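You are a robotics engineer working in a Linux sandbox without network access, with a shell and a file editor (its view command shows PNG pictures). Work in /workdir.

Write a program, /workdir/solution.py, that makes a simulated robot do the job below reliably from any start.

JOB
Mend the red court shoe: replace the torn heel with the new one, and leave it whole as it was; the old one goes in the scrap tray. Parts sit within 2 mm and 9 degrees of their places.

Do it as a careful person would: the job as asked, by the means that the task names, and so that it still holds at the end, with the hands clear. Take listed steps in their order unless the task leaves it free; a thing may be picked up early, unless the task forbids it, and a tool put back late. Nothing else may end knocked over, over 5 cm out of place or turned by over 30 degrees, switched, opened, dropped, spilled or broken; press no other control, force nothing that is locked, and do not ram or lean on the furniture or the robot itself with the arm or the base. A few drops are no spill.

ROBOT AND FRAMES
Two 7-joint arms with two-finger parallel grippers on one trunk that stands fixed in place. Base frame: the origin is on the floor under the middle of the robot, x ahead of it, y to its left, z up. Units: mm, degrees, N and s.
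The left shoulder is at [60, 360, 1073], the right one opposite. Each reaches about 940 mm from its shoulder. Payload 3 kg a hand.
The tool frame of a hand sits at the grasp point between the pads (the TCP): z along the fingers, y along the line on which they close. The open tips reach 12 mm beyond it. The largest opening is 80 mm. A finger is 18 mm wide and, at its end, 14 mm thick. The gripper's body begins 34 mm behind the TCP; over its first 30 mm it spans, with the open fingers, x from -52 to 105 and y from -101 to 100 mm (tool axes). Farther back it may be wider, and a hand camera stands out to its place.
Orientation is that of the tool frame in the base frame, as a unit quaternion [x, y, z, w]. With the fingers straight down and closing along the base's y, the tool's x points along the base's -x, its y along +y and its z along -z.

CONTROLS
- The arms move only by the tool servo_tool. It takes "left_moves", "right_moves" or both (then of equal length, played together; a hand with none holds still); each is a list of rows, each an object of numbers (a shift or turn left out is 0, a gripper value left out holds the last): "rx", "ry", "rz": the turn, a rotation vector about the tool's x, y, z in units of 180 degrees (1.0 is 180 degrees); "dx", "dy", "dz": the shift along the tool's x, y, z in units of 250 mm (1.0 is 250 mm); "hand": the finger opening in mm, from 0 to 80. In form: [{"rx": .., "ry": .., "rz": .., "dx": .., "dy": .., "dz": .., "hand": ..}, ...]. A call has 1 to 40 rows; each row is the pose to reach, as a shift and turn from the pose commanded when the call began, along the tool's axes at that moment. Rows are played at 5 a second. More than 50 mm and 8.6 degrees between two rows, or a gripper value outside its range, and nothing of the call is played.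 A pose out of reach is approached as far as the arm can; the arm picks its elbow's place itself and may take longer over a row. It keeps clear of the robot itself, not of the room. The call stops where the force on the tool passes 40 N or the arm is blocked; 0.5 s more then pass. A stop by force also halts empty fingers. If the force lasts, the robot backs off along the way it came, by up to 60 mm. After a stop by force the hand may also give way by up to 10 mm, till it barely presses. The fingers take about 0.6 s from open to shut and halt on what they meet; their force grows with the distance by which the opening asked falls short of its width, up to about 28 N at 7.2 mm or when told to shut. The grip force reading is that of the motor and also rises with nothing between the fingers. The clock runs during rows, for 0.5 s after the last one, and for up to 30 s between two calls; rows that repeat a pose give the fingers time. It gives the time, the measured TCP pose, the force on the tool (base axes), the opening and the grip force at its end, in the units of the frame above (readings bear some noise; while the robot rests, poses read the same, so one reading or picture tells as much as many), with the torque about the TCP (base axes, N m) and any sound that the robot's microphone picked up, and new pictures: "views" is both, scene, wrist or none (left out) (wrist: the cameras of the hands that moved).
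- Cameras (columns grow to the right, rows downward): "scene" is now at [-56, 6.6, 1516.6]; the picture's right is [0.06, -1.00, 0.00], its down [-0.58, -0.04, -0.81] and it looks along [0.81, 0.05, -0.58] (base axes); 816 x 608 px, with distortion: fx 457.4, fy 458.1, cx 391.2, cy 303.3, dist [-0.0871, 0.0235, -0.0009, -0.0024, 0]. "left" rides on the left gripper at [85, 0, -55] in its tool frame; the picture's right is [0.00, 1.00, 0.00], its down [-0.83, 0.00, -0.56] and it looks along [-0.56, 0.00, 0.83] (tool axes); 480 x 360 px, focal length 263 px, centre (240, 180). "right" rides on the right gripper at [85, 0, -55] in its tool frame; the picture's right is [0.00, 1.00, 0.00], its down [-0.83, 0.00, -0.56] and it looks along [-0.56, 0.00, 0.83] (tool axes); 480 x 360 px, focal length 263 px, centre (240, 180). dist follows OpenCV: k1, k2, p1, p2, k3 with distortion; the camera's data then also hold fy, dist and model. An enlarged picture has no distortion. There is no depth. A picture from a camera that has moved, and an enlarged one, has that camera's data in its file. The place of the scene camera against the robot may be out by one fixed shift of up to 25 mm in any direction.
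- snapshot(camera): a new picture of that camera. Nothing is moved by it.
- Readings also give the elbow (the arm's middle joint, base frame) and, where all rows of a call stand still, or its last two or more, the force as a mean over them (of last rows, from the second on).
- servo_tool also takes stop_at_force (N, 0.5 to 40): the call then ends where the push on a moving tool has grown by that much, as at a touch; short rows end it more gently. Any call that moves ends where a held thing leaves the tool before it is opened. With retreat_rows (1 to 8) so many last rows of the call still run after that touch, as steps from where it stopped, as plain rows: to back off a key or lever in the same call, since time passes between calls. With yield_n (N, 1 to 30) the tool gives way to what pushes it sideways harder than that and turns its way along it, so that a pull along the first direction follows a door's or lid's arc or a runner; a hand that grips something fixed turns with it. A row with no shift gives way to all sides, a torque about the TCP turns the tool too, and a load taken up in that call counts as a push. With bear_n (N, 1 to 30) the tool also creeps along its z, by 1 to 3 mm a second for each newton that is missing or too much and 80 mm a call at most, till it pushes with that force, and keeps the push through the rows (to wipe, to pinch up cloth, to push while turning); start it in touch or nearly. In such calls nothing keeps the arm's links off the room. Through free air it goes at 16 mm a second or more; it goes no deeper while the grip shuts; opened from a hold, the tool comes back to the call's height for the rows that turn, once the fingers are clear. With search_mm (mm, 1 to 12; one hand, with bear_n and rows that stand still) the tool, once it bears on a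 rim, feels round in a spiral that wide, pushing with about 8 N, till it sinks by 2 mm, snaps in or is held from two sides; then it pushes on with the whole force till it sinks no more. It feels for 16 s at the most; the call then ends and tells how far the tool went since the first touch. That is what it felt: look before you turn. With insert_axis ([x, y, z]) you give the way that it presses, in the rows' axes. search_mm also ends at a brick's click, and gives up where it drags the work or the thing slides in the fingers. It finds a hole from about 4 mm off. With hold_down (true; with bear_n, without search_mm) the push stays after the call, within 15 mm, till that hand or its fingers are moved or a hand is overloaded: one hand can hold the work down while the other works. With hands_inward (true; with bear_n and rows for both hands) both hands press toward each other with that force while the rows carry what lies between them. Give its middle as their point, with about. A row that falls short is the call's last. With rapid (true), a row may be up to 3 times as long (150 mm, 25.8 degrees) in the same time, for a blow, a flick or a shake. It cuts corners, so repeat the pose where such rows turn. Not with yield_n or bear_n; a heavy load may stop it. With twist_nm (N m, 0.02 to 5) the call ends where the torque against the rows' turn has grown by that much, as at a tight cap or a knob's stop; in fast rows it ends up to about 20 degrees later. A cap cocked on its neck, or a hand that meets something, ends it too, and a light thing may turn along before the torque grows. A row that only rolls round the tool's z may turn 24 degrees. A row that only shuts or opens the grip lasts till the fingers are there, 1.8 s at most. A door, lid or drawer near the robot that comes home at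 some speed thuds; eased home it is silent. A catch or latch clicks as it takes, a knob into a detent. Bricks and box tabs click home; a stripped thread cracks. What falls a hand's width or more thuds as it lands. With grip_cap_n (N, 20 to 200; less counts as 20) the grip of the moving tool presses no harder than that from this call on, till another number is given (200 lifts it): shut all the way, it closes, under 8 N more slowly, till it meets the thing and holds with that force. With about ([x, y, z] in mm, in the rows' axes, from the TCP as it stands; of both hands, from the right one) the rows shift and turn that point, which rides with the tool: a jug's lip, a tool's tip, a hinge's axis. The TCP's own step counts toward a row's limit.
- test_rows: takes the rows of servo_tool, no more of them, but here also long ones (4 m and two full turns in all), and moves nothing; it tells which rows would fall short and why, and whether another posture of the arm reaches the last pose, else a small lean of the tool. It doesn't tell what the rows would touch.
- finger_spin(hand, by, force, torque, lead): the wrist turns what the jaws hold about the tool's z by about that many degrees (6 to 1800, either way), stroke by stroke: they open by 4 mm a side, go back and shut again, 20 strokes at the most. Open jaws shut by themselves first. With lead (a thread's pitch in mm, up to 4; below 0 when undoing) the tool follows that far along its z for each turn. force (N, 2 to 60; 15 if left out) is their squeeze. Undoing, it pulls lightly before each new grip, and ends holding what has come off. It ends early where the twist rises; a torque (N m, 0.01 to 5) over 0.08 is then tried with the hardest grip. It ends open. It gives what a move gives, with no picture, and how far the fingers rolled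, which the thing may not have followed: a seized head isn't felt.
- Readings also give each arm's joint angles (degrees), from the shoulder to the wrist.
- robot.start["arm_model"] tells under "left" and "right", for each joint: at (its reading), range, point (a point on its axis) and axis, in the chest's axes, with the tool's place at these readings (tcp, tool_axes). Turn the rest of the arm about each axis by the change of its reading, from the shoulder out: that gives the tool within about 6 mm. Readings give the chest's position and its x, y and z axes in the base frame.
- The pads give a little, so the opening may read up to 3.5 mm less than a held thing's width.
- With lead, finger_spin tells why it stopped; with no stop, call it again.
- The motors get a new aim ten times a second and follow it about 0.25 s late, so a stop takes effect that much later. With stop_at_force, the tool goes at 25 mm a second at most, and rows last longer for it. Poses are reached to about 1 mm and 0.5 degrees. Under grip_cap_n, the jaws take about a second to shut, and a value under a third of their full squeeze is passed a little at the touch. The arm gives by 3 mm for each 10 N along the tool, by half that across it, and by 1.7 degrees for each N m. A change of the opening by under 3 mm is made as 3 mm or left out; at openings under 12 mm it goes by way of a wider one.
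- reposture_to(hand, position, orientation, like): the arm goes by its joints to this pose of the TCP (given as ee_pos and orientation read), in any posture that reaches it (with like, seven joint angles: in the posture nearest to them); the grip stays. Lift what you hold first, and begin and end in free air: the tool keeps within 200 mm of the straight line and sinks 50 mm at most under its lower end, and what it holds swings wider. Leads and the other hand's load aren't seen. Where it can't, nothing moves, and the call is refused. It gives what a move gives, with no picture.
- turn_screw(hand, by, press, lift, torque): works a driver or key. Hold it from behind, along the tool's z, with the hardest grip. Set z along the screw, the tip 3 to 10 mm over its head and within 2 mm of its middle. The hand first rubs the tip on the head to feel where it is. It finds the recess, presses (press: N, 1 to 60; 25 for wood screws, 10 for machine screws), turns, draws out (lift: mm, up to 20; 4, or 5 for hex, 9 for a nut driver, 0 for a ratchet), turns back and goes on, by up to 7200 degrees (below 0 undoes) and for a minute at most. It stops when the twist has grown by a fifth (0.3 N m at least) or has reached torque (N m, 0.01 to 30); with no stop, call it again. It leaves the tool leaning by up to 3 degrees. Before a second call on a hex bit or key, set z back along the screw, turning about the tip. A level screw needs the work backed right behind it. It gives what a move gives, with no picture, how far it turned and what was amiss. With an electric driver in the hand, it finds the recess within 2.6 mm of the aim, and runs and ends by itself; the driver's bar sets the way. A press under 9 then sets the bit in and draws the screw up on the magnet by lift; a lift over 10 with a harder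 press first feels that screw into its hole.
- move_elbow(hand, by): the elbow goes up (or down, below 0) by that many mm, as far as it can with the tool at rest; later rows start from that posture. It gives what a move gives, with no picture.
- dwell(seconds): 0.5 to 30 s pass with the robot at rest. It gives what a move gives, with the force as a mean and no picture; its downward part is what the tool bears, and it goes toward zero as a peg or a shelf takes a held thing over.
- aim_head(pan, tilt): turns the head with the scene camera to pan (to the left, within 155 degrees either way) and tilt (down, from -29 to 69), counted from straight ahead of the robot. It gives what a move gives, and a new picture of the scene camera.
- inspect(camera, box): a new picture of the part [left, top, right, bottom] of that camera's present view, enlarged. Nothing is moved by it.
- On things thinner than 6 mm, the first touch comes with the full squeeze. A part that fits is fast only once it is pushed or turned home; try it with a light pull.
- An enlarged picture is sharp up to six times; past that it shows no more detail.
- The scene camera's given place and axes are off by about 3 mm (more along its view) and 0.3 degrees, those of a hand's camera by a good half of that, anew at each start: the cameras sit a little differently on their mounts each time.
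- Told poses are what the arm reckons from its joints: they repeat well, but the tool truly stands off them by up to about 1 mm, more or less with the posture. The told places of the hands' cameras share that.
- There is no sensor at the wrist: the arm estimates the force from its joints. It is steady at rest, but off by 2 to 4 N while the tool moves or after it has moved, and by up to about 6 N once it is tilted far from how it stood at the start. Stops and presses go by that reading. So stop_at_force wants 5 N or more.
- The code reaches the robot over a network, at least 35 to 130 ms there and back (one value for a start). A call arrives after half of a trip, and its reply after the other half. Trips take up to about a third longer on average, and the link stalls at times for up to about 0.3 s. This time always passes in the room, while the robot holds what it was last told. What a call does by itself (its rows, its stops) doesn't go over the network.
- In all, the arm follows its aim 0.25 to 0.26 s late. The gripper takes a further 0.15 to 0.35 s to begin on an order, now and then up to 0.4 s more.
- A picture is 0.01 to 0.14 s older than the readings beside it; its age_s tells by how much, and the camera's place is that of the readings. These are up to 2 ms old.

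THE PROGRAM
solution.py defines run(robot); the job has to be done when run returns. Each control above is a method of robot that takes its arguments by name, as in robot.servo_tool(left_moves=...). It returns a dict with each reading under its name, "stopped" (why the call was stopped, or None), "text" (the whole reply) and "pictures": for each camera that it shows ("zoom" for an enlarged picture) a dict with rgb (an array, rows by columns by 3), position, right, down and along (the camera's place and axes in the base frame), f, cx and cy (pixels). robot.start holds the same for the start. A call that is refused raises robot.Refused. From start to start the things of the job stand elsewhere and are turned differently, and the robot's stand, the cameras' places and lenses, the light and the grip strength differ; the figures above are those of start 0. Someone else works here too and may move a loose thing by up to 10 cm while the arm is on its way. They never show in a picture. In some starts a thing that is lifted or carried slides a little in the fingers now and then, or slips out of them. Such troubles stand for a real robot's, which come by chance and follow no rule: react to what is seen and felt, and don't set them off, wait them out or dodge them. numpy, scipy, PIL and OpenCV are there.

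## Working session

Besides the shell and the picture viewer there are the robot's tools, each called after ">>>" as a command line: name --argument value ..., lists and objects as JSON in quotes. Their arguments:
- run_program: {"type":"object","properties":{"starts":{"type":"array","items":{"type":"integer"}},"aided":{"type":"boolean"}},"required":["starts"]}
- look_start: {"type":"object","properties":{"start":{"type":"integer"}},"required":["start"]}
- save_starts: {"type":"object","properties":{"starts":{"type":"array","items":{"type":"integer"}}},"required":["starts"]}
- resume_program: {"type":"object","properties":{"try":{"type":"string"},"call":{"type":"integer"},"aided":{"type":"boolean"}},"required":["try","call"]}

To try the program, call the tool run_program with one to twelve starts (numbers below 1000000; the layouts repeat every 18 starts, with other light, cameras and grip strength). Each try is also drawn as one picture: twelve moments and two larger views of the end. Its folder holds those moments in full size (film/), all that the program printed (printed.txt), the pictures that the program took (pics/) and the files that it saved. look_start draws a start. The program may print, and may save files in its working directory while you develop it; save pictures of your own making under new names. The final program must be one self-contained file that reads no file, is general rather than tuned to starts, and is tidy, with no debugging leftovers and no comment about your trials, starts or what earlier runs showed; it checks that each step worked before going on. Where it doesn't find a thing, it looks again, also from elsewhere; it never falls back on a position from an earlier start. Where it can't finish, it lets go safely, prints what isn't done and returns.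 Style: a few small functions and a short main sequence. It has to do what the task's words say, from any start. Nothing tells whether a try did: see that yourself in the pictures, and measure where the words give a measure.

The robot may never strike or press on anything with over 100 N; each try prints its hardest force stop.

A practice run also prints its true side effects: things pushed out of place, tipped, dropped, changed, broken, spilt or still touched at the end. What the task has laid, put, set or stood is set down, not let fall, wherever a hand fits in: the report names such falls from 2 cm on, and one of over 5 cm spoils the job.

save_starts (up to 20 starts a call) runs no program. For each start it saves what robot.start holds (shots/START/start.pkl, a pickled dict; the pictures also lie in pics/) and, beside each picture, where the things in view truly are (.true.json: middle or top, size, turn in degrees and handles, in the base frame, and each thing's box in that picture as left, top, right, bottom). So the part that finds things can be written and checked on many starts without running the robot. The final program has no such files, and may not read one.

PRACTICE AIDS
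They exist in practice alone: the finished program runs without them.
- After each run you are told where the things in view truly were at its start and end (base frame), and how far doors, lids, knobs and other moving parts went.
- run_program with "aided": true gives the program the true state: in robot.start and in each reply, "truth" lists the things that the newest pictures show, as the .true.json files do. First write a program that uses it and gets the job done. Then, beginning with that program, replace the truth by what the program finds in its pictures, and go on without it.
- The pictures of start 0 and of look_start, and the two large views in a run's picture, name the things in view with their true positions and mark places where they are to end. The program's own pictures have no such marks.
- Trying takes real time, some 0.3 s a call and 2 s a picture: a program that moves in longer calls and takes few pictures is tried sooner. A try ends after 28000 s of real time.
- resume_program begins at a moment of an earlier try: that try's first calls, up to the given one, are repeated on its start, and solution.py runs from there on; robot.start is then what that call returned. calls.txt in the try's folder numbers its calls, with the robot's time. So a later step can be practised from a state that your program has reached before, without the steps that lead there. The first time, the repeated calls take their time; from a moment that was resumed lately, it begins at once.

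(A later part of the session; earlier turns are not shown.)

```bash
cd /workdir && grep -v "^   #.* g \|^  File\|^    [ a-z~^]" runs/019_start22/log.txt | cut -c1-190 | head -90
```

```text
== find_stand #0 t0
 refine finger pads share 0.79 in tool [0. 0. 0.] -> [ 1.1 -0.9  0.3] rot [-0.  0.  0.] [1]
 refine finger pads share 0.78 in tool [0. 0. 0.] -> [-1.  -1.7 -0.1] rot [-0.  0.  0.] [2]
 match shoe stand r100 merit 0.40 2s [ 725.3 -163.2 1007. ] ypr [90.4  0.   0. ] mid [724.6 -72.7 898.5]  [3]
 match leaflet r30 merit 0.10 0s [784.5 -92.9 850. ] ypr [90.9  0.   0. ] mid [846.5 -91.9 982.5]  [4]
 match drilled block r100 merit 0.48 2s [ 618.4 -133.6  874. ] ypr [23.5  0.   0. ] mid [ 618.4 -133.6  862. ] truth@8 [ 606. -144.  862.] y-67 t0 [5]
 match scrap tray r100 merit 0.39 0s [ 712.  -270.3  878. ] ypr [-175.    0.   -0.] mid [ 712.  -270.3  864. ] truth@8 [ 702. -279.  864.] y-86 t0 [6]
 match new heel r100 merit 0.75 2s [685.2 151.  896. ] ypr [-26.2  -0.   -0. ] mid [685.9 150.7 873. ] truth@8 [676. 137. 873.] y-27 t0 [7]
== find_seat #8 t8
 match heel tip's head r45 merit 0.73 0s [ 710.7 -176.4 1007.2] ypr [90.  0.  0.] mid [ 710.7 -176.2 1011.4] truth@12 [ 711. -176. 1006.] y90 t0 [8, 9]
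 match heel tip's head r6 merit 0.72 0s [ 710.7 -176.5 1007.1] ypr [90.1  0.   0. ] mid [ 710.7 -176.2 1011.3] truth@16 [ 711. -176. 1006.] y90 t0 [10, 11]
== pull_tip #16 t22
   #19 t32 l n16 g6 [ 706.8  -74.9 1025. ] F [ 3.  -1.2  0.6] w 0.0 stopped in row 9 (left hand): the force on the tool changed by as much 
== close_on #20 t34 right turn 0 lean 12 world 90 12
   #22 t38 r n13 g6 [ 710.8 -178.9 1021.8] F [ 0.3 -1.5  0.4] w 50.0  
   #24 t44 HELD heel tip [ 0.7 -0.3 16.1  0.  -0. ] hand z 1052
== park_tip #25 t46
 match drilled block r30 merit 0.67 0s [ 605.5 -144.9  874.4] ypr [-157.3   -0.    -0. ] mid [ 605.5 -144.9  862.4] truth@30 [ 606. -144.  862.] y-67 t0 [12, 13]
== insert #30 t57
 refine heel tip share 0.82 in tool [ 0.7  0.  15.3] -> [ 0.8  0.6 14.5] rot [-0.5  0.4  0. ] [14]
   #34 t62 r n18 g5 [ 602.9 -145.9  888.6] F [-0.4 -0.6  0.8] w 24.6 stopped in row 14 (right hand): the force on the tool changed by as mu 
== scrap_torn_heel #36 t66
== close_on #37 t70 right turn 0 lean 12 world 90 12
   #39 t74 r n12 g6 [ 711.2 -177.3 1007.2] F [ 0.1 -0.9  1.2] w 57.6  
   #41 t79 HELD torn heel [ 3.3  0.  22.3  0.  -0.2] hand z 1072
   #42 t81 HELD torn heel [ 4.  -0.9 25.6  1.  -0.3] hand z 1006
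 match scrap tray r30 merit 0.41 0s [ 701.3 -280.2  876.8] ypr [3.8 0.  0. ] mid [ 701.3 -280.2  862.8] truth@45 [ 702. -279.  864.] y-86 t0 [15, 16]
== set_down #45 t83 [ 701.  -280.8  899.1] ypr [60.   0.2  0.3]
   #47 t88 r n24 g6 [ 700.9 -281.4  904.3] F [-1.  -2.2  0.7] w 27.8 stopped in row 16 (right hand): the force on the tool changed by as mu 
== fit_new_heel #49 t92
 match new heel r30 merit 0.79 0s [675.7 136.8 895.7] ypr [-26.8   0.   -0. ] mid [676.3 136.4 872.7] truth@53 [676. 137. 873.] y-27 t0 [17, 18]
== close_on #53 t99 right turn 0 lean 12 world -27 12
   #55 t103 r n13 g6 [675.3 137.5 894.7] F [-0.2 -1.2 -0.5] w 57.8  
   #57 t106 HELD new heel [ 6.3  5.2 67.5  0.  -2.2] hand z 940
   !! Setback the new heel slipped out of the right hand
== fit_new_heel #57 t106
 match new heel r30 merit 0.79 0s [684.3 138.7 895.6] ypr [-28.3   0.   -0. ] mid [685.  138.3 872.6] truth@61 [685. 139. 873.] y-29 t0 [19, 20]
   !! Setback the new heel lies otherwise than it seemed
== fit_new_heel #61 t110
 match new heel r30 merit 0.81 0s [684.1 138.8 895.7] ypr [-28.4   0.   -0. ] mid [684.7 138.4 872.7] truth@65 [685. 139. 873.] y-29 t0 [21, 22]
== close_on #65 t113 right turn 0 lean 12 world -28 12
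   #67 t118 r n13 g6 [683.4 139.5 896. ] F [-0.9 -0.7  1.5] w 58.6  
   #69 t121 HELD new heel [ 2.6  0.1 23.   0.  -0.7] hand z 941
 match post's bore r7 merit 0.88 0s [ 709.6 -179.6 1011. ] ypr [90.1  0.   0. ] mid [ 709.6 -179.6 1010. ]  [23, 24]
== insert #73 t129
 refine new heel share 0.87 in tool [-0.3 -0.   0.1] -> [-0.7  0.1 -0.7] rot [0.1 0.  0.3] [25]
   #77 t133 r n37 g5 [ 709.5 -180.4 1052.9] F [-0.5 -0.9  0.3] w 29.4 stopped in row 7 (right hand): the force on the tool changed by as muc 
 refine new heel share 0.86 in tool [-0.3 -0.   0.1] -> [-0.8  0.1 -0.8] rot [ 0.1  0.2 -0.2] [26]
   #80 t136 HELD new heel [ 3.  -0.3 21.9  1.   0.1] hand z 1063
   #82 t139 r n37 g5 [ 709.6 -182.  1052.8] F [-1.3  0.2  0.8] w 29.4 stopped in row 7 (right hand): the force on the tool changed by as muc 
 refine new heel share 0.86 in tool [-0.3 -0.   0.1] -> [-0.8  0.2 -0.8] rot [ 0.1  0.1 -0.1] [27]
   #87 t150 r n37 g5 [ 709.9 -178.7 1006.7] F [ 0.3 -1.   2.6] w 29.3  
   #87 t150 HELD new heel [ 2.2 -0.1 22.8  0.  -0.3] hand z 1007
   #88 t152 r n5 g5 [ 709.4 -178.9 1006.7] F [ 0.8 -1.2  1.5] w 29.3 stopped in row 3 (right hand): the force on the tool changed by as muc 
== fit_tip #90 t155
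 match heel tip r30 merit 0.54 1s [ 604.5 -144.8  874. ] ypr [30.8  0.   0. ] mid [ 604.7 -144.7  872.1] truth@94 [ 605. -144.  872.] y30 t0 [28, 29]
== close_on #94 t161 right turn 0 lean 21 world 31 21
   #96 t166 r n12 g6 [ 601.2 -147.3  890.3] F [-0.4  0.   1.4] w 50.3  
   #98 t170 HELD heel tip [ 1.5 -0.3 18.8  0.  -0.9] hand z 935
== set_down #98 t170 [590.2 -46.9 862.1] ypr [29.9  0.  -0.2]
   #100 t177 r n24 g6 [586.9 -48.6 878. ] F [ 0.2 -1.6 -0.5] w 23.4 stopped in row 17 (right hand): the force on the tool changed by as mu 
   !! Setback the heel tip is hard to get at
== fit_tip #102 t181
 match heel tip r30 merit 0.32 1s [599.7 -42.1 856.7] ypr [123.5  -2.5  46.4] mid [598.4 -42.5 855.4] truth@106 [597. -42. 857.] y30 t43 [30, 31]
   !! Setback the heel tip lies otherwise than it seemed
== fit_tip #106 t184
== park_tip #106 t184
 match heel tip r30 merit 0.54 1s [598.2 -42.4 858.4] ypr [117.6   0.5  42.6] mid [597.  -42.7 857.1] truth@110 [597. -42. 857.] y30 t43 [32, 33]
== close_on #110 t189 right turn -142 lean 54 world -5 17
   #112 t194 r n12 g6 [600.3 -40.6 866.3] F [-0.4 -0.9  0.5] w 50.4  
   #114 t198 HELD heel tip [12.9 -5.4  2.9 90.  -1.3] hand z 911
   !! Setback the heel tip slipped out of the right hand
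== fit_tip #114 t198
== park_tip #114 t198
   MOVED small heel tip @114 [588.0, -45.0, 905.0] y-6.0 -> @115 [579.0, 0.0, 925.0] y12.0 t90
   MOVED small heel tip @116 [579.0, 0.0, 925.0] y12.0 -> @117 [590.0, -49.0, 905.0] y12.0 t90
 match heel tip r30 merit 0.05 1s [620.3 -23.9 859.6] ypr [132.6  83.8 -32.9] mid [622.1 -24.3 859.2] truth@118 [590. -49. 905.] y12 t90 [34, 35]
   !! Setback the heel tip is not where it was
== fit_tip #118 t202
   MOVED small heel tip @118 [590.0, -49.0, 905.0] y12.0 -> @119 [437.0, -388.0, 1186.0] y0.0 t90
 match heel tip r100 merit 0.30 28s [ 756.2 -310.9  874.1] ypr [-179.9    0.     0. ] mid [ 755.9 -310.9  872.3] truth@121 [ 437. -388. 1185.] y0 t90 [36]
 match heel tip r100 merit 0.24 20s [ 629.6 -241.6  862.8] ypr [149.2 -76.2 168.6] mid [ 630.9 -242.8  863.5] truth@123 [ 437. -388. 1186.] y0 t90 [37]
 match heel tip r100 merit 0.26 21s [ 627.8 -246.3  863.1] ypr [  55.7   20.9 -109.6] mid [ 629.5 -246.9  863.6] truth@125 [ 437. -388. 1186.] y-1 t91 [38]
 match heel tip r100 merit 0.12 23s [545.9 327.9 859.2] ypr [140.1  -4.6  59. ] mid [544.6 326.9 858.2] truth@127 [ 437. -388. 1186.] y-1 t91 [39]
   MOVED small heel tip @127 [437.0, -388.0, 1186.0] y-1.0 -> @128 [548.0, -282.0, 1137.0] y-1.0 t90
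 match heel tip r100 merit 0.28 22s [ 593.4 -360.9  859.2] ypr [ -0.1 -24.2 -61.3] mid [ 594.  -362.5  858.5] truth@129 [ 548. -282. 1137.] y-1 t90 [40]
   MOVED small heel tip @129 [548.0, -282.0, 1137.0] y-1.0 -> @130 [547.0, -123.0, 1136.0] y-1.0 t91
 match heel tip r100 merit 0.26 22s [ 755.3 -305.9  874.1] ypr [3.5 0.  0. ] mid [ 755.5 -305.8  872.3] truth@131 [ 547. -123. 1136.] y-1 t91 [41]
   MOVED small heel tip @131 [547.0, -123.0, 1136.0] y-1.0 -> @132 [436.0, -386.0, 1187.0] y-2.0 t91
 match heel tip r100 merit 0.12 22s [ 603.2 -118.9  863.3] ypr [-56.5  61.7  79.9] mid [ 604.6 -117.7  862.9] truth@134 [ 436. -386. 1187.] y-1 t91 [42]
```

```bash
cd /workdir; ls; ls dev src runs | head -100; wc -l src/*.py; cat src/a_geom.py
```

```text
__pycache__
dev
pics
runs
shots
solution.py
src
start0
dev:
base.py
build.sh
e1.py
e2.py
e3.py
e4.py
e5.py
e6.py
e7.py
fits.sh
mont.py
ortho.py
shape.py
src_v1
sub.py
sum.py
t_fing.py
t_hand.py
t_plan.py
t_scene.py
t_tray.py
vis0.py
wrap.py
x1.py
x2.py
x3.py

runs:
002_start0
003_start0
004_start0
005_start0
006_start0
007_start0
008_start0
009_start0
011_start1
012_start1
012_start2
012_start3
012_start4
012_start5
012_start6
012_start7
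012_start8
013_start0
013_start10
013_start12
013_start13
013_start14
013_start4
013_start5
013_start7
013_start8
013_start9
014_start18
014_start19
014_start20
014_start21
014_start22
014_start23
014_start24
014_start25
014_start26
014_start27
014_start28
014_start29
015_start18
015_start20
016_start19
016_start20
016_start21
016_start22
016_start23
016_start24
016_start25
016_start26
016_start27
016_start28
016_start29
016_start30
017_start21
017_start26
018_start21
018_start24
019_start22

src:
a_geom.py
b_vision.py
c_arm.py
d_shop.py
e_job.py
  156 src/a_geom.py
  169 src/b_vision.py
  141 src/c_arm.py
  139 src/d_shop.py
  273 src/e_job.py
  878 total
"""Replace the torn heel of the court shoe.

One hand holds the shoe down while the other pulls the heel tip and parks it in the drilled block.
The torn heel goes into the scrap tray, the new one goes over the post, and the tip is clicked in again.
Things are found by matching the outlines of their shapes with the edges in the pictures.
Poses are 4 x 4 matrices in the base frame; lengths are in mm, angles in degrees.
"""
from itertools import product

import cv2
import numpy as np
from numpy.linalg import inv, norm
from scipy.ndimage import map_coordinates
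from scipy.spatial.transform import Rotation


class Trouble(Exception):
    """The job cannot go on."""


class Setback(Trouble):
    """Something is not as it was taken to be: look again and repeat the step."""


# ---------------------------------------------------------------- poses

ALL_ROUND = range(0, 360, 15)


def frame(at=(0, 0, 0), yaw=0, pitch=0, roll=0):
    pose = np.eye(4)
    pose[:3, :3] = Rotation.from_euler("ZYX", [yaw, pitch, roll], degrees=True).as_matrix()
    pose[:3, 3] = at
    return pose


def carry(pose, points):
    return np.asarray(points, float) @ pose[:3, :3].T + pose[:3, 3]


def shifted(pose, by):
    return np.c_[pose[:, :3], pose[:, 3] + np.r_[by, 0]]


def lifted(pose, height):
    return shifted(pose, (0, 0, height))


def yaw_of(pose, axis=0):
    return np.degrees(np.arctan2(pose[1, axis], pose[0, axis]))


def tilt_of(pose):
    return np.degrees(np.arccos(np.clip(pose[2, 2], -1, 1)))


def apart(one, other):
    """The distance and the angle between two poses."""
    step = inv(one) @ other
    return norm(step[:3, 3]), np.degrees(Rotation.from_matrix(step[:3, :3]).magnitude())


def near(one, other, distance, angle=180):
    return all(np.less_equal(apart(one, other), (distance, angle)))


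# ---------------------------------------------------------------- shapes

def oblong(length, width, z, x=0, y=0):
    return np.array([(x + a * length / 2, y + b * width / 2, z) for a, b in ((1, 1), (-1, 1), (-1, -1), (1, -1))])


def rounded(length, width, radius, z, x=0):
    corners = oblong(length - 2 * radius, width - 2 * radius, z, x)
    turns = np.radians(np.add.outer([0, 90, 180, 270], [0, 30, 60, 90])).ravel()
    return corners.repeat(4, 0) + radius * np.c_[np.cos(turns), np.sin(turns), 0 * turns]


def disc(diameter, z, x=0):
    turns = np.arange(16) * np.pi / 8
    return (x, 0, z) + diameter / 2 * np.c_[np.cos(turns), np.sin(turns), 0 * turns]


def dee(front, back, half, z):
    """The section of a heel: flat towards +x, round at the back."""
    turns = np.linspace(-np.pi / 2, np.pi / 2, 15)
    x = back + 0.72 * (front - back) * (1 - np.abs(np.cos(turns)) ** 0.77)
    y = half * np.sign(turns) * np.abs(np.sin(turns)) ** 0.77
    return np.c_[np.r_[x, front, front], np.r_[y, half, -half], np.full(17, z)]


def flare(depth):
    wide = 15 * (depth / HEEL_HEIGHT) ** 1.7
    return dee(13.3 + 1.05 * wide, -12.6 - wide, 13 + wide, -depth)


def box(low, high, **turn):
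    return frame(**turn), low, high


class Shape:
    """How a thing looks, how it may lie, where it is held and what the hands keep clear of.

    Its layers are listed from the top down. A layer is a stack of rings and a tint: the weights of red,
    green and blue by which it outshines what lies around it. Searches go in steps of the grain.
    Rests are the tilts at which it can lie, each with the height of its lowest point over the bench.
    """

    def __init__(self, name, layers, grain, boxes=(), rests=((0, 0),), handle=None, width=None):
        self.name, self.layers, self.grain, self.boxes = name, layers, grain, boxes
        self.rests, self.handle, self.width = rests, handle, width
        self.corners = np.concatenate([ring for rings, _ in layers for ring in rings])
        self.middle = (self.corners.min(0) + self.corners.max(0)) / 2
        self.size = norm(self.corners - self.middle, axis=1).max() + 4

    def resting(self, pose, point):
        """The pose, shifted so that the thing rests over the point."""
        return shifted(pose, point - np.r_[carry(pose, self.middle)[:2], carry(pose, self.corners)[:, 2].min()])


RED, GREEN, BLACK, LIGHT = (1, -1, 0), (-1.5, 1.5, 0), (-0.6, -0.4, 0), (0.3, 0.3, 0.4)
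WOOD, PALE, GREY, DULL, UNSEEN = (0.6, 0.6, 0), (0, 0, 1), (-3, 0, 3), (-1, 0, 0), (0, 0, 0)

BENCH = 850        # rough height of a bench: close looks give the real one
SEAT_HEIGHT = 157  # from the bench to the heel's top; the seat is the frame there, with x towards the toe
HEEL_HEIGHT, TRAY_HEIGHT, HEAD_HEIGHT, PIN_LENGTH = 46, 28, 8.3, 12

HEEL_RINGS = [flare(depth) for depth in np.linspace(0, HEEL_HEIGHT, 7)]
HEAD_RINGS = [dee(13.2, -12.7, 13, 0), dee(13.2, -12.7, 13, 7.3), dee(12.4, -11.9, 12.2, HEAD_HEIGHT)]
PIN_RINGS = [disc(3.8, 0), disc(3.8, 2.5 - PIN_LENGTH), disc(0.8, -PIN_LENGTH)]
HOLLOW = ([oblong(12.7, 8.7, 0)], DULL)
HEEL_BUILD = dict(grain=3, boxes=[box((-28, -28, -HEEL_HEIGHT), (29, 28, 0))], rests=((0, 0), (108, 0)),
                  handle=(0, 0, -4.5), width=29)

HEEL = Shape("new heel", [HOLLOW, (HEEL_RINGS, RED)], **HEEL_BUILD)
TORN = Shape("torn heel", [HOLLOW, (HEEL_RINGS, (1.5, -0.5, 0))], **HEEL_BUILD)
TIP = Shape("heel tip", [(HEAD_RINGS, BLACK), (PIN_RINGS, LIGHT)], 2,
            rests=((0, 12), (43, 0), (180, 0), (90, 0)), handle=(0, 0, 5), width=25)
HEAD = Shape("heel tip's head", [(HEAD_RINGS, BLACK)], 1.5)
BORE = Shape("post's bore", [([disc(4.1, -1)], BLACK)], 0.4)
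BLOCK = Shape("drilled block", [([disc(4.6, 0)], BLACK),
                                ([oblong(20.5, 20.5, 0), oblong(22, 22, -1), oblong(22, 22, -16)], PALE),
                                ([oblong(51.3, 51.3, -16), oblong(51.3, 51.3, -24)], WOOD)], 3,
              [box((-26, -26, -24), (26, 26, -16)), box((-13, -13, -16), (13, 13, HEAD_HEIGHT))])
TRAY = Shape("scrap tray", [([rounded(150, 100, 10, 0)], GREY), ([oblong(140, 90, -TRAY_HEIGHT)], UNSEEN)], 5,
             [box((far - 5, -wide, -TRAY_HEIGHT), (far, wide, 0), yaw=yaw)
              for far, wide, yaw in ((75, 50, 0), (50, 75, 90), (75, 50, 180), (50, 75, 270))])
LEAFLET = Shape("leaflet", [([oblong(420, 0, 0), oblong(420, 0, 265, y=-124)], PALE)], 5,
                [box((-210, -80, 0), (210, 0, 295), roll=25)])
STAND = Shape("shoe stand", [([disc(22, -60, 168), disc(22, -149, 168)], GREEN),
                             ([rounded(224, 74, 14, z, 90.5) for z in (-149, -SEAT_HEIGHT)], GREEN)], 5,
              [box((-16, -16, -50), (16, 16, 9)), box((-42, -37, -SEAT_HEIGHT), (60, 37, -40)),
               box((-110, -42, -140), (0, 42, 0), at=(126, 0, 9), pitch=-30),
               box((120, -43, -SEAT_HEIGHT), (175, 43, 11)), box((175, -30, -SEAT_HEIGHT), (211, 30, 11))])
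PADS = Shape("finger pads", [([oblong(19, 8.5, z, y=y) for z in (-4.9, 9)], BLACK) for y in (-44.7, 44.7)], 1.5)
```

```bash
cd /workdir; cat src/b_vision.py src/c_arm.py
```

```text
# ---------------------------------------------------------------- pictures

COMPASS = disc(2, 0)[::2, :2].T


def project(picture, points):
    rays = points - picture["position"]
    scale = picture["f"] / (rays @ picture["along"])
    return np.stack([picture["cx"] + scale * (rays @ picture["right"]),
                     picture["cy"] + scale * (rays @ picture["down"])], -1)


def pixel_size(picture, point):
    return (point - picture["position"]) @ picture["along"] / picture["f"]


def paint(mask, pixels):
    """Fill the hull of the pixels in the mask and give the indices of its corners."""
    corners = cv2.convexHull(pixels.astype(np.float32), returnPoints=False)[:, 0]
    cv2.fillConvexPoly(mask, np.round(pixels[corners] * 16).astype(np.int32), 1, shift=4)
    return corners


def hide(picture, pose, corners):
    """Mark what lies behind the corners as out of sight."""
    paint(picture["hidden"], project(picture, carry(pose, corners)))


def outline(shape, pose, picture, hidden, gap):
    """Points along the visible outline (shape's frame), their outward normals in the picture and their tints."""
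    covered = hidden.copy()
    last = np.array(covered.shape[::-1]) - 1
    found = []
    for rings, tint in shape.layers[::1 if carry(inv(pose), picture["position"])[2] > 0 else -1]:
        points, normals = [], []
        for k in range(max(1, len(rings) - 1)):
            corners = np.concatenate(rings[k:k + 2])
            pixels = project(picture, carry(pose, corners))
            a = paint(covered, pixels)
            b = np.roll(a, -1)
            ends = np.r_[0, np.cumsum(norm(corners[b] - corners[a], axis=1))]
            steps = np.linspace(0, ends[-1], max(12, int(ends[-1] / gap)), endpoint=False) + 0.1
            edge = np.searchsorted(ends, steps) - 1
            share = (steps - ends[edge]) / np.diff(ends)[edge]
            points.append(corners[a[edge]] + share[:, None] * (corners[b] - corners[a])[edge])
            outward = (pixels[b] - pixels[a])[edge] @ [[0, -1], [1, 0]]
            normals.append(outward / norm(outward, axis=1, keepdims=True))
        points, normals = np.concatenate(points), np.concatenate(normals)
        beside = np.round(project(picture, carry(pose, points)) + 2 * normals).astype(int)
        seen = ((beside > 3) & (beside < last - 3)).all(1) & any(tint)
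        seen[seen] = covered[beside[seen, 1], beside[seen, 0]] == 0
        found.append(np.c_[points, normals, np.tile(tint, (len(points), 1))][seen])
    return np.split(np.concatenate(found), [3, 5], axis=1)


def search(shape, picture, guesses, radius):
    """Slide each guessed pose over its level plane; give the best match with the edges and its score (up to 1)."""
    shrink = min(1, 2 * pixel_size(picture, np.mean(guesses, 0)[:3, 3]) / shape.grain)
    small = cv2.resize(picture["rgb"].astype(np.float32), None, fx=shrink, fy=shrink, interpolation=cv2.INTER_AREA)
    logs = cv2.GaussianBlur(np.log(small + 12), (0, 0), 1.3)
    shown = 1 - cv2.resize(picture["hidden"], logs.shape[1::-1], interpolation=cv2.INTER_NEAREST)
    fields = {}
    for tint in {tint for _, tint in shape.layers}:
        down, right = np.gradient(logs @ np.float32(tint))
        fields[tint] = np.pad((right + 1j * down) * shown / (np.hypot(right, down) + 0.04), 1)
    steps = np.arange(-radius, radius + 0.1, shape.grain)
    shifts = np.array(list(product(steps, steps, [0])))
    best, nothing = (guesses[0], 0), np.zeros_like(picture["hidden"])
    for guess in guesses:
        points, normals, tints = outline(shape, guess, picture, nothing, 1.5 * shape.grain)
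        matches = np.zeros((len(shifts), len(points)))
        for tint, field in fields.items():
            own = (tints == tint).all(1)
            pixels = (project(picture, shifts[:, None] + carry(guess, points[own])) + 0.5) * shrink + 1
            columns, rows = np.moveaxis(np.clip(pixels, 0, np.array(field.shape[::-1]) - 1).astype(int), -1, 0)
            matches[:, own] = -(field[rows, columns] * (normals[own] @ [1, -1j])).real
        facing = np.maximum(normals @ COMPASS, 0) ** 4
        scores = (matches.sum(1) / max(len(points), 12) + (matches @ (facing / (facing.sum(0) + 0.1))).min(1)) / 2
        if scores.max() > best[1]:
            best = shifted(guess, shifts[scores.argmax()]), scores.max()
    return best


def find_edges(picture, pixels, normals, tints, reach):
    """How far along its normal the strongest edge lies from each pixel, and its strength."""
    steps = np.arange(-reach - 5, reach + 6)
    where = np.moveaxis(pixels[:, None] + steps[:, None] * normals[:, None], -1, 0)[::-1]
    colours = np.stack([map_coordinates(plane, where, order=1, mode="nearest") for plane in picture["planes"]], -1)
    falls = (colours[:, 2:-4] - colours[:, 4:-2])
    levels = (colours[:, :-6] + colours[:, 6:]) / 2 + 12
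    each = np.arange(len(pixels))
    strength = np.einsum("nsc,nc->ns", falls / levels, tints)[:, 2:-2]
    inside = np.einsum("nsc,nc->ns", np.log(colours[:, 2:-8] + 12), tints)
    for tint in np.unique(tints, axis=0):  # an edge counts less where its inner side lacks the layer's usual tint
        own = (tints == tint).all(1)
        usual = np.median(inside[each, strength.argmax(1)][own])
        strength[own] *= np.exp(3 * np.minimum(inside[own] - usual, 0))
    peak = strength.argmax(1) + 2
    slope = np.einsum("nsc,nc->ns", falls, tints / levels[each, peak])
    peak += np.argmax([slope[each, peak + k] for k in (-1, 0, 1)], 0) - 1
    before, top, after = (slope[each, peak + k] for k in (-1, 0, 1))
    between = np.clip((before - after) / (2 * np.minimum(before - 2 * top + after, -1e-6)), -1, 1)
    return steps[peak + 3] + between, top


def refine(shape, pose, pictures, slack, reach, axes):
    """Pull the pose onto the edges; give it with the share of the outline that lies on one.

    Slack tells how far the pose may be off along and about the x, y and z of the axes.
    """
    weights = np.diag(1 / np.square(slack))
    change = np.zeros(6)

    def changed(by):
        return axes @ frame(by[:3], *by[:2:-1]) @ inv(axes) @ pose

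    for span in np.geomspace(reach, 0.6, 9):
        slopes, misses, trust, hits = [], [], [], []
        trials = [changed(change + 0.01 * step) for step in np.eye(7, 6)]
        for picture in pictures:
            size = pixel_size(picture, pose[:3, 3])
            points, normals, tints = outline(shape, trials[6], picture, picture["hidden"], shape.grain / 3)
            pixels = np.array([project(picture, carry(trial, points)) for trial in trials])
            offsets, strength = find_edges(picture, pixels[6], normals, tints, int(max(3, span / size)))
            slopes.append(((pixels[:6] - pixels[6]) * normals).sum(-1).T * size / 0.01)
            misses.append(offsets * size)
            trust.append(np.clip(strength / 0.1, 0, 1) ** 2)
            hits.append((np.abs(offsets) < max(2, 0.5 / size)) & (strength > 0.03))
        slopes, misses, trust, hits = map(np.concatenate, (slopes, misses, trust, hits))
        if len(hits) < 8:
            return pose, 0
        step = np.zeros(6)
        for _ in range(5):
            weighted = slopes.T * trust / (1 + ((misses - slopes @ step) / (0.35 * span)) ** 2) / 0.4 ** 2
            step = np.linalg.solve(weighted @ slopes + weights, weighted @ misses - weights @ change)
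        change += step
    return changed(change), hits.mean()


def match(shape, pictures, groups, radius):
    """The pose that suits the pictures best, starting from each group of guesses, and its merit (up to 1)."""
    best = groups[0][0], 0
    for guesses in groups:
        pose, score = search(shape, pictures[0], guesses, radius)
        height = 5 if len(pictures) > 1 else 0.01
        tilt = 10 if 5 < tilt_of(pose) < 175 else 0.01
        pose, share = refine(shape, pose, pictures, (15, 15, height, tilt, tilt, 10), 2 * shape.grain + 2,
                             frame(pose[:3, 3]))
        if score * share > best[1]:
            best = pose, score * share
        if best[1] > 0.65:
            break
    return best


def enlarge(robot, name, camera, point, size):
    """An enlarged picture of what lies within the size around the point."""
    whole = np.array(camera["rgb"].shape[1::-1])
    half = whole / 2 * np.clip(2 * size / pixel_size(camera, point) / whole[1], 1 / 6, 1)
    middle = np.clip(project(camera, point), half, whole - half)
    box = [int(edge) for edge in np.r_[middle - half, middle + half]]
    picture = robot.inspect(camera=name, box=box)["pictures"]["zoom"]
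    picture = dict(picture, **{key: np.array(picture[key], float) for key in ("position", "right", "down", "along")})
    picture["cx"], picture["cy"] = picture["cx"] - 0.5, picture["cy"] - 0.5
    picture["planes"] = np.moveaxis(cv2.GaussianBlur(picture["rgb"].astype(np.float32), (0, 0), 1.3), -1, 0)
    picture["hidden"] = np.zeros(picture["rgb"].shape[:2], np.uint8)
    return picture



# ---------------------------------------------------------------- arms

DOWN = frame(pitch=180)  # fingers straight down, the hand's camera on the -x side
FINGERTIP, CAMERA = 12.3, (85, 0, -55)
HOVER = 45


def grip_at(point, turn=0, lean=12):
    """The tool's pose with the fingertips at the point, leaning towards its camera."""
    return frame(point, turn, -lean) @ DOWN @ frame((0, 0, -FINGERTIP))


def lean_of(grip):
    return np.degrees(np.arctan2(-grip[2, 0], -grip[2, 2]))


def lattice(low, high):
    return np.array(list(product(*(np.linspace(a, b, int((b - a) / 18) + 2) for a, b in zip(low, high)))))


HAND = np.concatenate([lattice((-32, -102, -100), (32, 102, -34)), lattice((-52, -30, -100), (-32, 30, -45)),
                       lattice((65, -22, -80), (105, 22, -35)), lattice((-52, -52, -280), (52, 52, -100))])
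FINGERS = np.concatenate([lattice((-9, -40, -10), (9, 40, FINGERTIP)), lattice((-12, -55, -34), (12, 55, -20))])


class Arm:
    def __init__(self, robot, side):
        self.robot, self.side = robot, side
        self.sign = 1 if side == "left" else -1
        self.shoulder = np.array([60, 360 * self.sign, 1073])
        self.rest = grip_at((450, 380 * self.sign, 1180))
        self.mount = np.array(CAMERA, float)
        self.load = self.in_hand = None
        self.read(robot.start)
        self.first_pose, self.first_picture = self.pose, robot.start["pictures"][side]

    def read(self, reply):
        self.pose = frame(reply[self.side + "_ee_pos"])
        self.pose[:3, :3] = Rotation.from_quat(reply[self.side + "_orientation"]).as_matrix()
        self.width = reply[self.side + "_grip_width"]
        self.heard = reply["text"].partition("heard:")[2].partition("\n")[0]

    def wrist_turn(self, pose):
        """The hand's yaw at the middle of the wrist's range, and the pose's yaw counted from there."""
        out = pose[:3, 3] - self.shoulder
        middle = np.degrees(np.arctan2(out[1], out[0])) - 45 * self.sign
        return middle, (yaw_of(pose @ DOWN) - middle + 180) % 360 - 180

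    def spare_reach(self, pose):
        x, y, z = (self.shoulder - pose[:3, 3]) @ pose[:3, :3]
        return min(712 - np.hypot(np.hypot(x, y) - 88, z + 207), 158 - abs(self.wrist_turn(pose)[1]))

    def line(self, start, end, step):
        """Poses from start to end, turning the way round that the wrist can go."""
        ends = []
        for pose in start, end:
            _, pitch, roll = Rotation.from_matrix((pose @ DOWN)[:3, :3]).as_euler("ZYX", degrees=True)
            ends.append(np.r_[pose[:3, 3], sum(self.wrist_turn(pose)), pitch, roll])
        way = np.abs(ends[1] - ends[0])
        count = int(max(norm(way[:3]) / step, way[3:].sum() / 7)) + 1
        return [frame(at[:3], *at[3:]) @ DOWN for at in np.linspace(*ends, count + 1)[1:]]

    def play(self, poses, opening=None, **options):
        """Play the poses as rows; tell whether the robot stopped on the way."""
        for first in range(0, len(poses), 36):
            rows = []
            for pose in poses[first:first + 36]:
                step = inv(self.pose) @ pose
                values = np.r_[step[:3, 3] / 250, Rotation.from_matrix(step[:3, :3]).as_rotvec() / np.pi]
                rows.append(dict(zip(("dx", "dy", "dz", "rx", "ry", "rz"), values.tolist())))
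                if opening is not None:
                    rows[-1]["hand"] = opening
            try:
                reply = self.robot.servo_tool(**{self.side + "_moves": rows + rows[-1:]}, **options)
            except self.robot.Refused as refusal:
                raise Setback(f"the {self.side} arm cannot follow its way: {refusal}") from None
            self.read(reply)
            if self.load and not self.holds(self.load):
                lost, self.load = self.load, None
                raise Setback(f"the {lost.name} slipped out of the {self.side} hand")
            if reply["stopped"]:
                return True
        return False

    def move(self, *goals, step=30, opening=None):
        """Go through free air."""
        poses = [pose for start, end in zip((self.pose,) + goals, goals) for pose in self.line(start, end, step)]
        if self.play(poses, opening) or not near(self.pose, goals[-1], 8, 5):
            raise Setback(f"the {self.side} arm did not reach its goal")

    def rise(self, height, step=10):
        """Shift the aim straight up or down, also against a load."""
        if self.play(self.line(self.pose, lifted(self.pose, height), step)):
            raise Setback(f"the {self.side} arm was stopped")

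    def feel(self, goal, force=6, step=2):
        """Go slowly towards the goal; tell whether something was met."""
        return self.play(self.line(self.pose, goal, step), stop_at_force=force)

    def fingers(self, opening):
        self.play([self.pose] * 4, opening)

    def holds(self, part):
        return part.width / 2 < self.width < part.width + 20

    def aim_for(self, goal):
        """The tool's pose that brings the held part to the goal."""
        return goal @ inv(self.in_hand)

    def look(self, point, size):
        """An enlarged picture from the hand's camera."""
        camera = dict(self.first_picture, position=carry(self.pose, self.mount))
        for axis in "right", "down", "along":
            camera[axis] = (self.pose @ inv(self.first_pose))[:3, :3] @ camera[axis]
        return dict(enlarge(self.robot, self.side, camera, point, size), position=camera["position"])

    def look_past(self, point, size, load=True):
        """The same, with the fingers and their load marked as hiding the view."""
        picture = self.look(point, size)
        for side in -1, 1:
            y = side * (self.width / 2 + 7.5)
            hide(picture, self.pose, np.r_[oblong(21, 17, FINGERTIP, y=y), oblong(24, 32, -34, y=y + 7.5 * side)])
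        if load and self.load:
            hide(picture, self.pose @ self.in_hand, 1.1 * self.load.corners)
        return picture

    def calibrate(self):
        """Measure where the hand's camera sits from its view of the open fingers."""
        self.move(self.rest, opening=80)
        picture = self.look(self.pose[:3, 3], PADS.size)
        seen, share = refine(PADS, self.pose, [picture], (3, 3, 3, 0.01, 0.01, 0.01), 7, self.pose)
        if share > 0.5:
            self.mount -= carry(inv(self.pose), seen[:3, 3])

    def check_grip(self):
        """Measure how the held part sits in the fingers now."""
        pose = self.pose @ self.in_hand
        picture = self.look_past(carry(pose, self.load.middle), self.load.size + 3, load=False)
        found, share = refine(self.load, pose, [picture], (0.3, 1.5, 3, 1, 1, 5), 5, self.pose)
```

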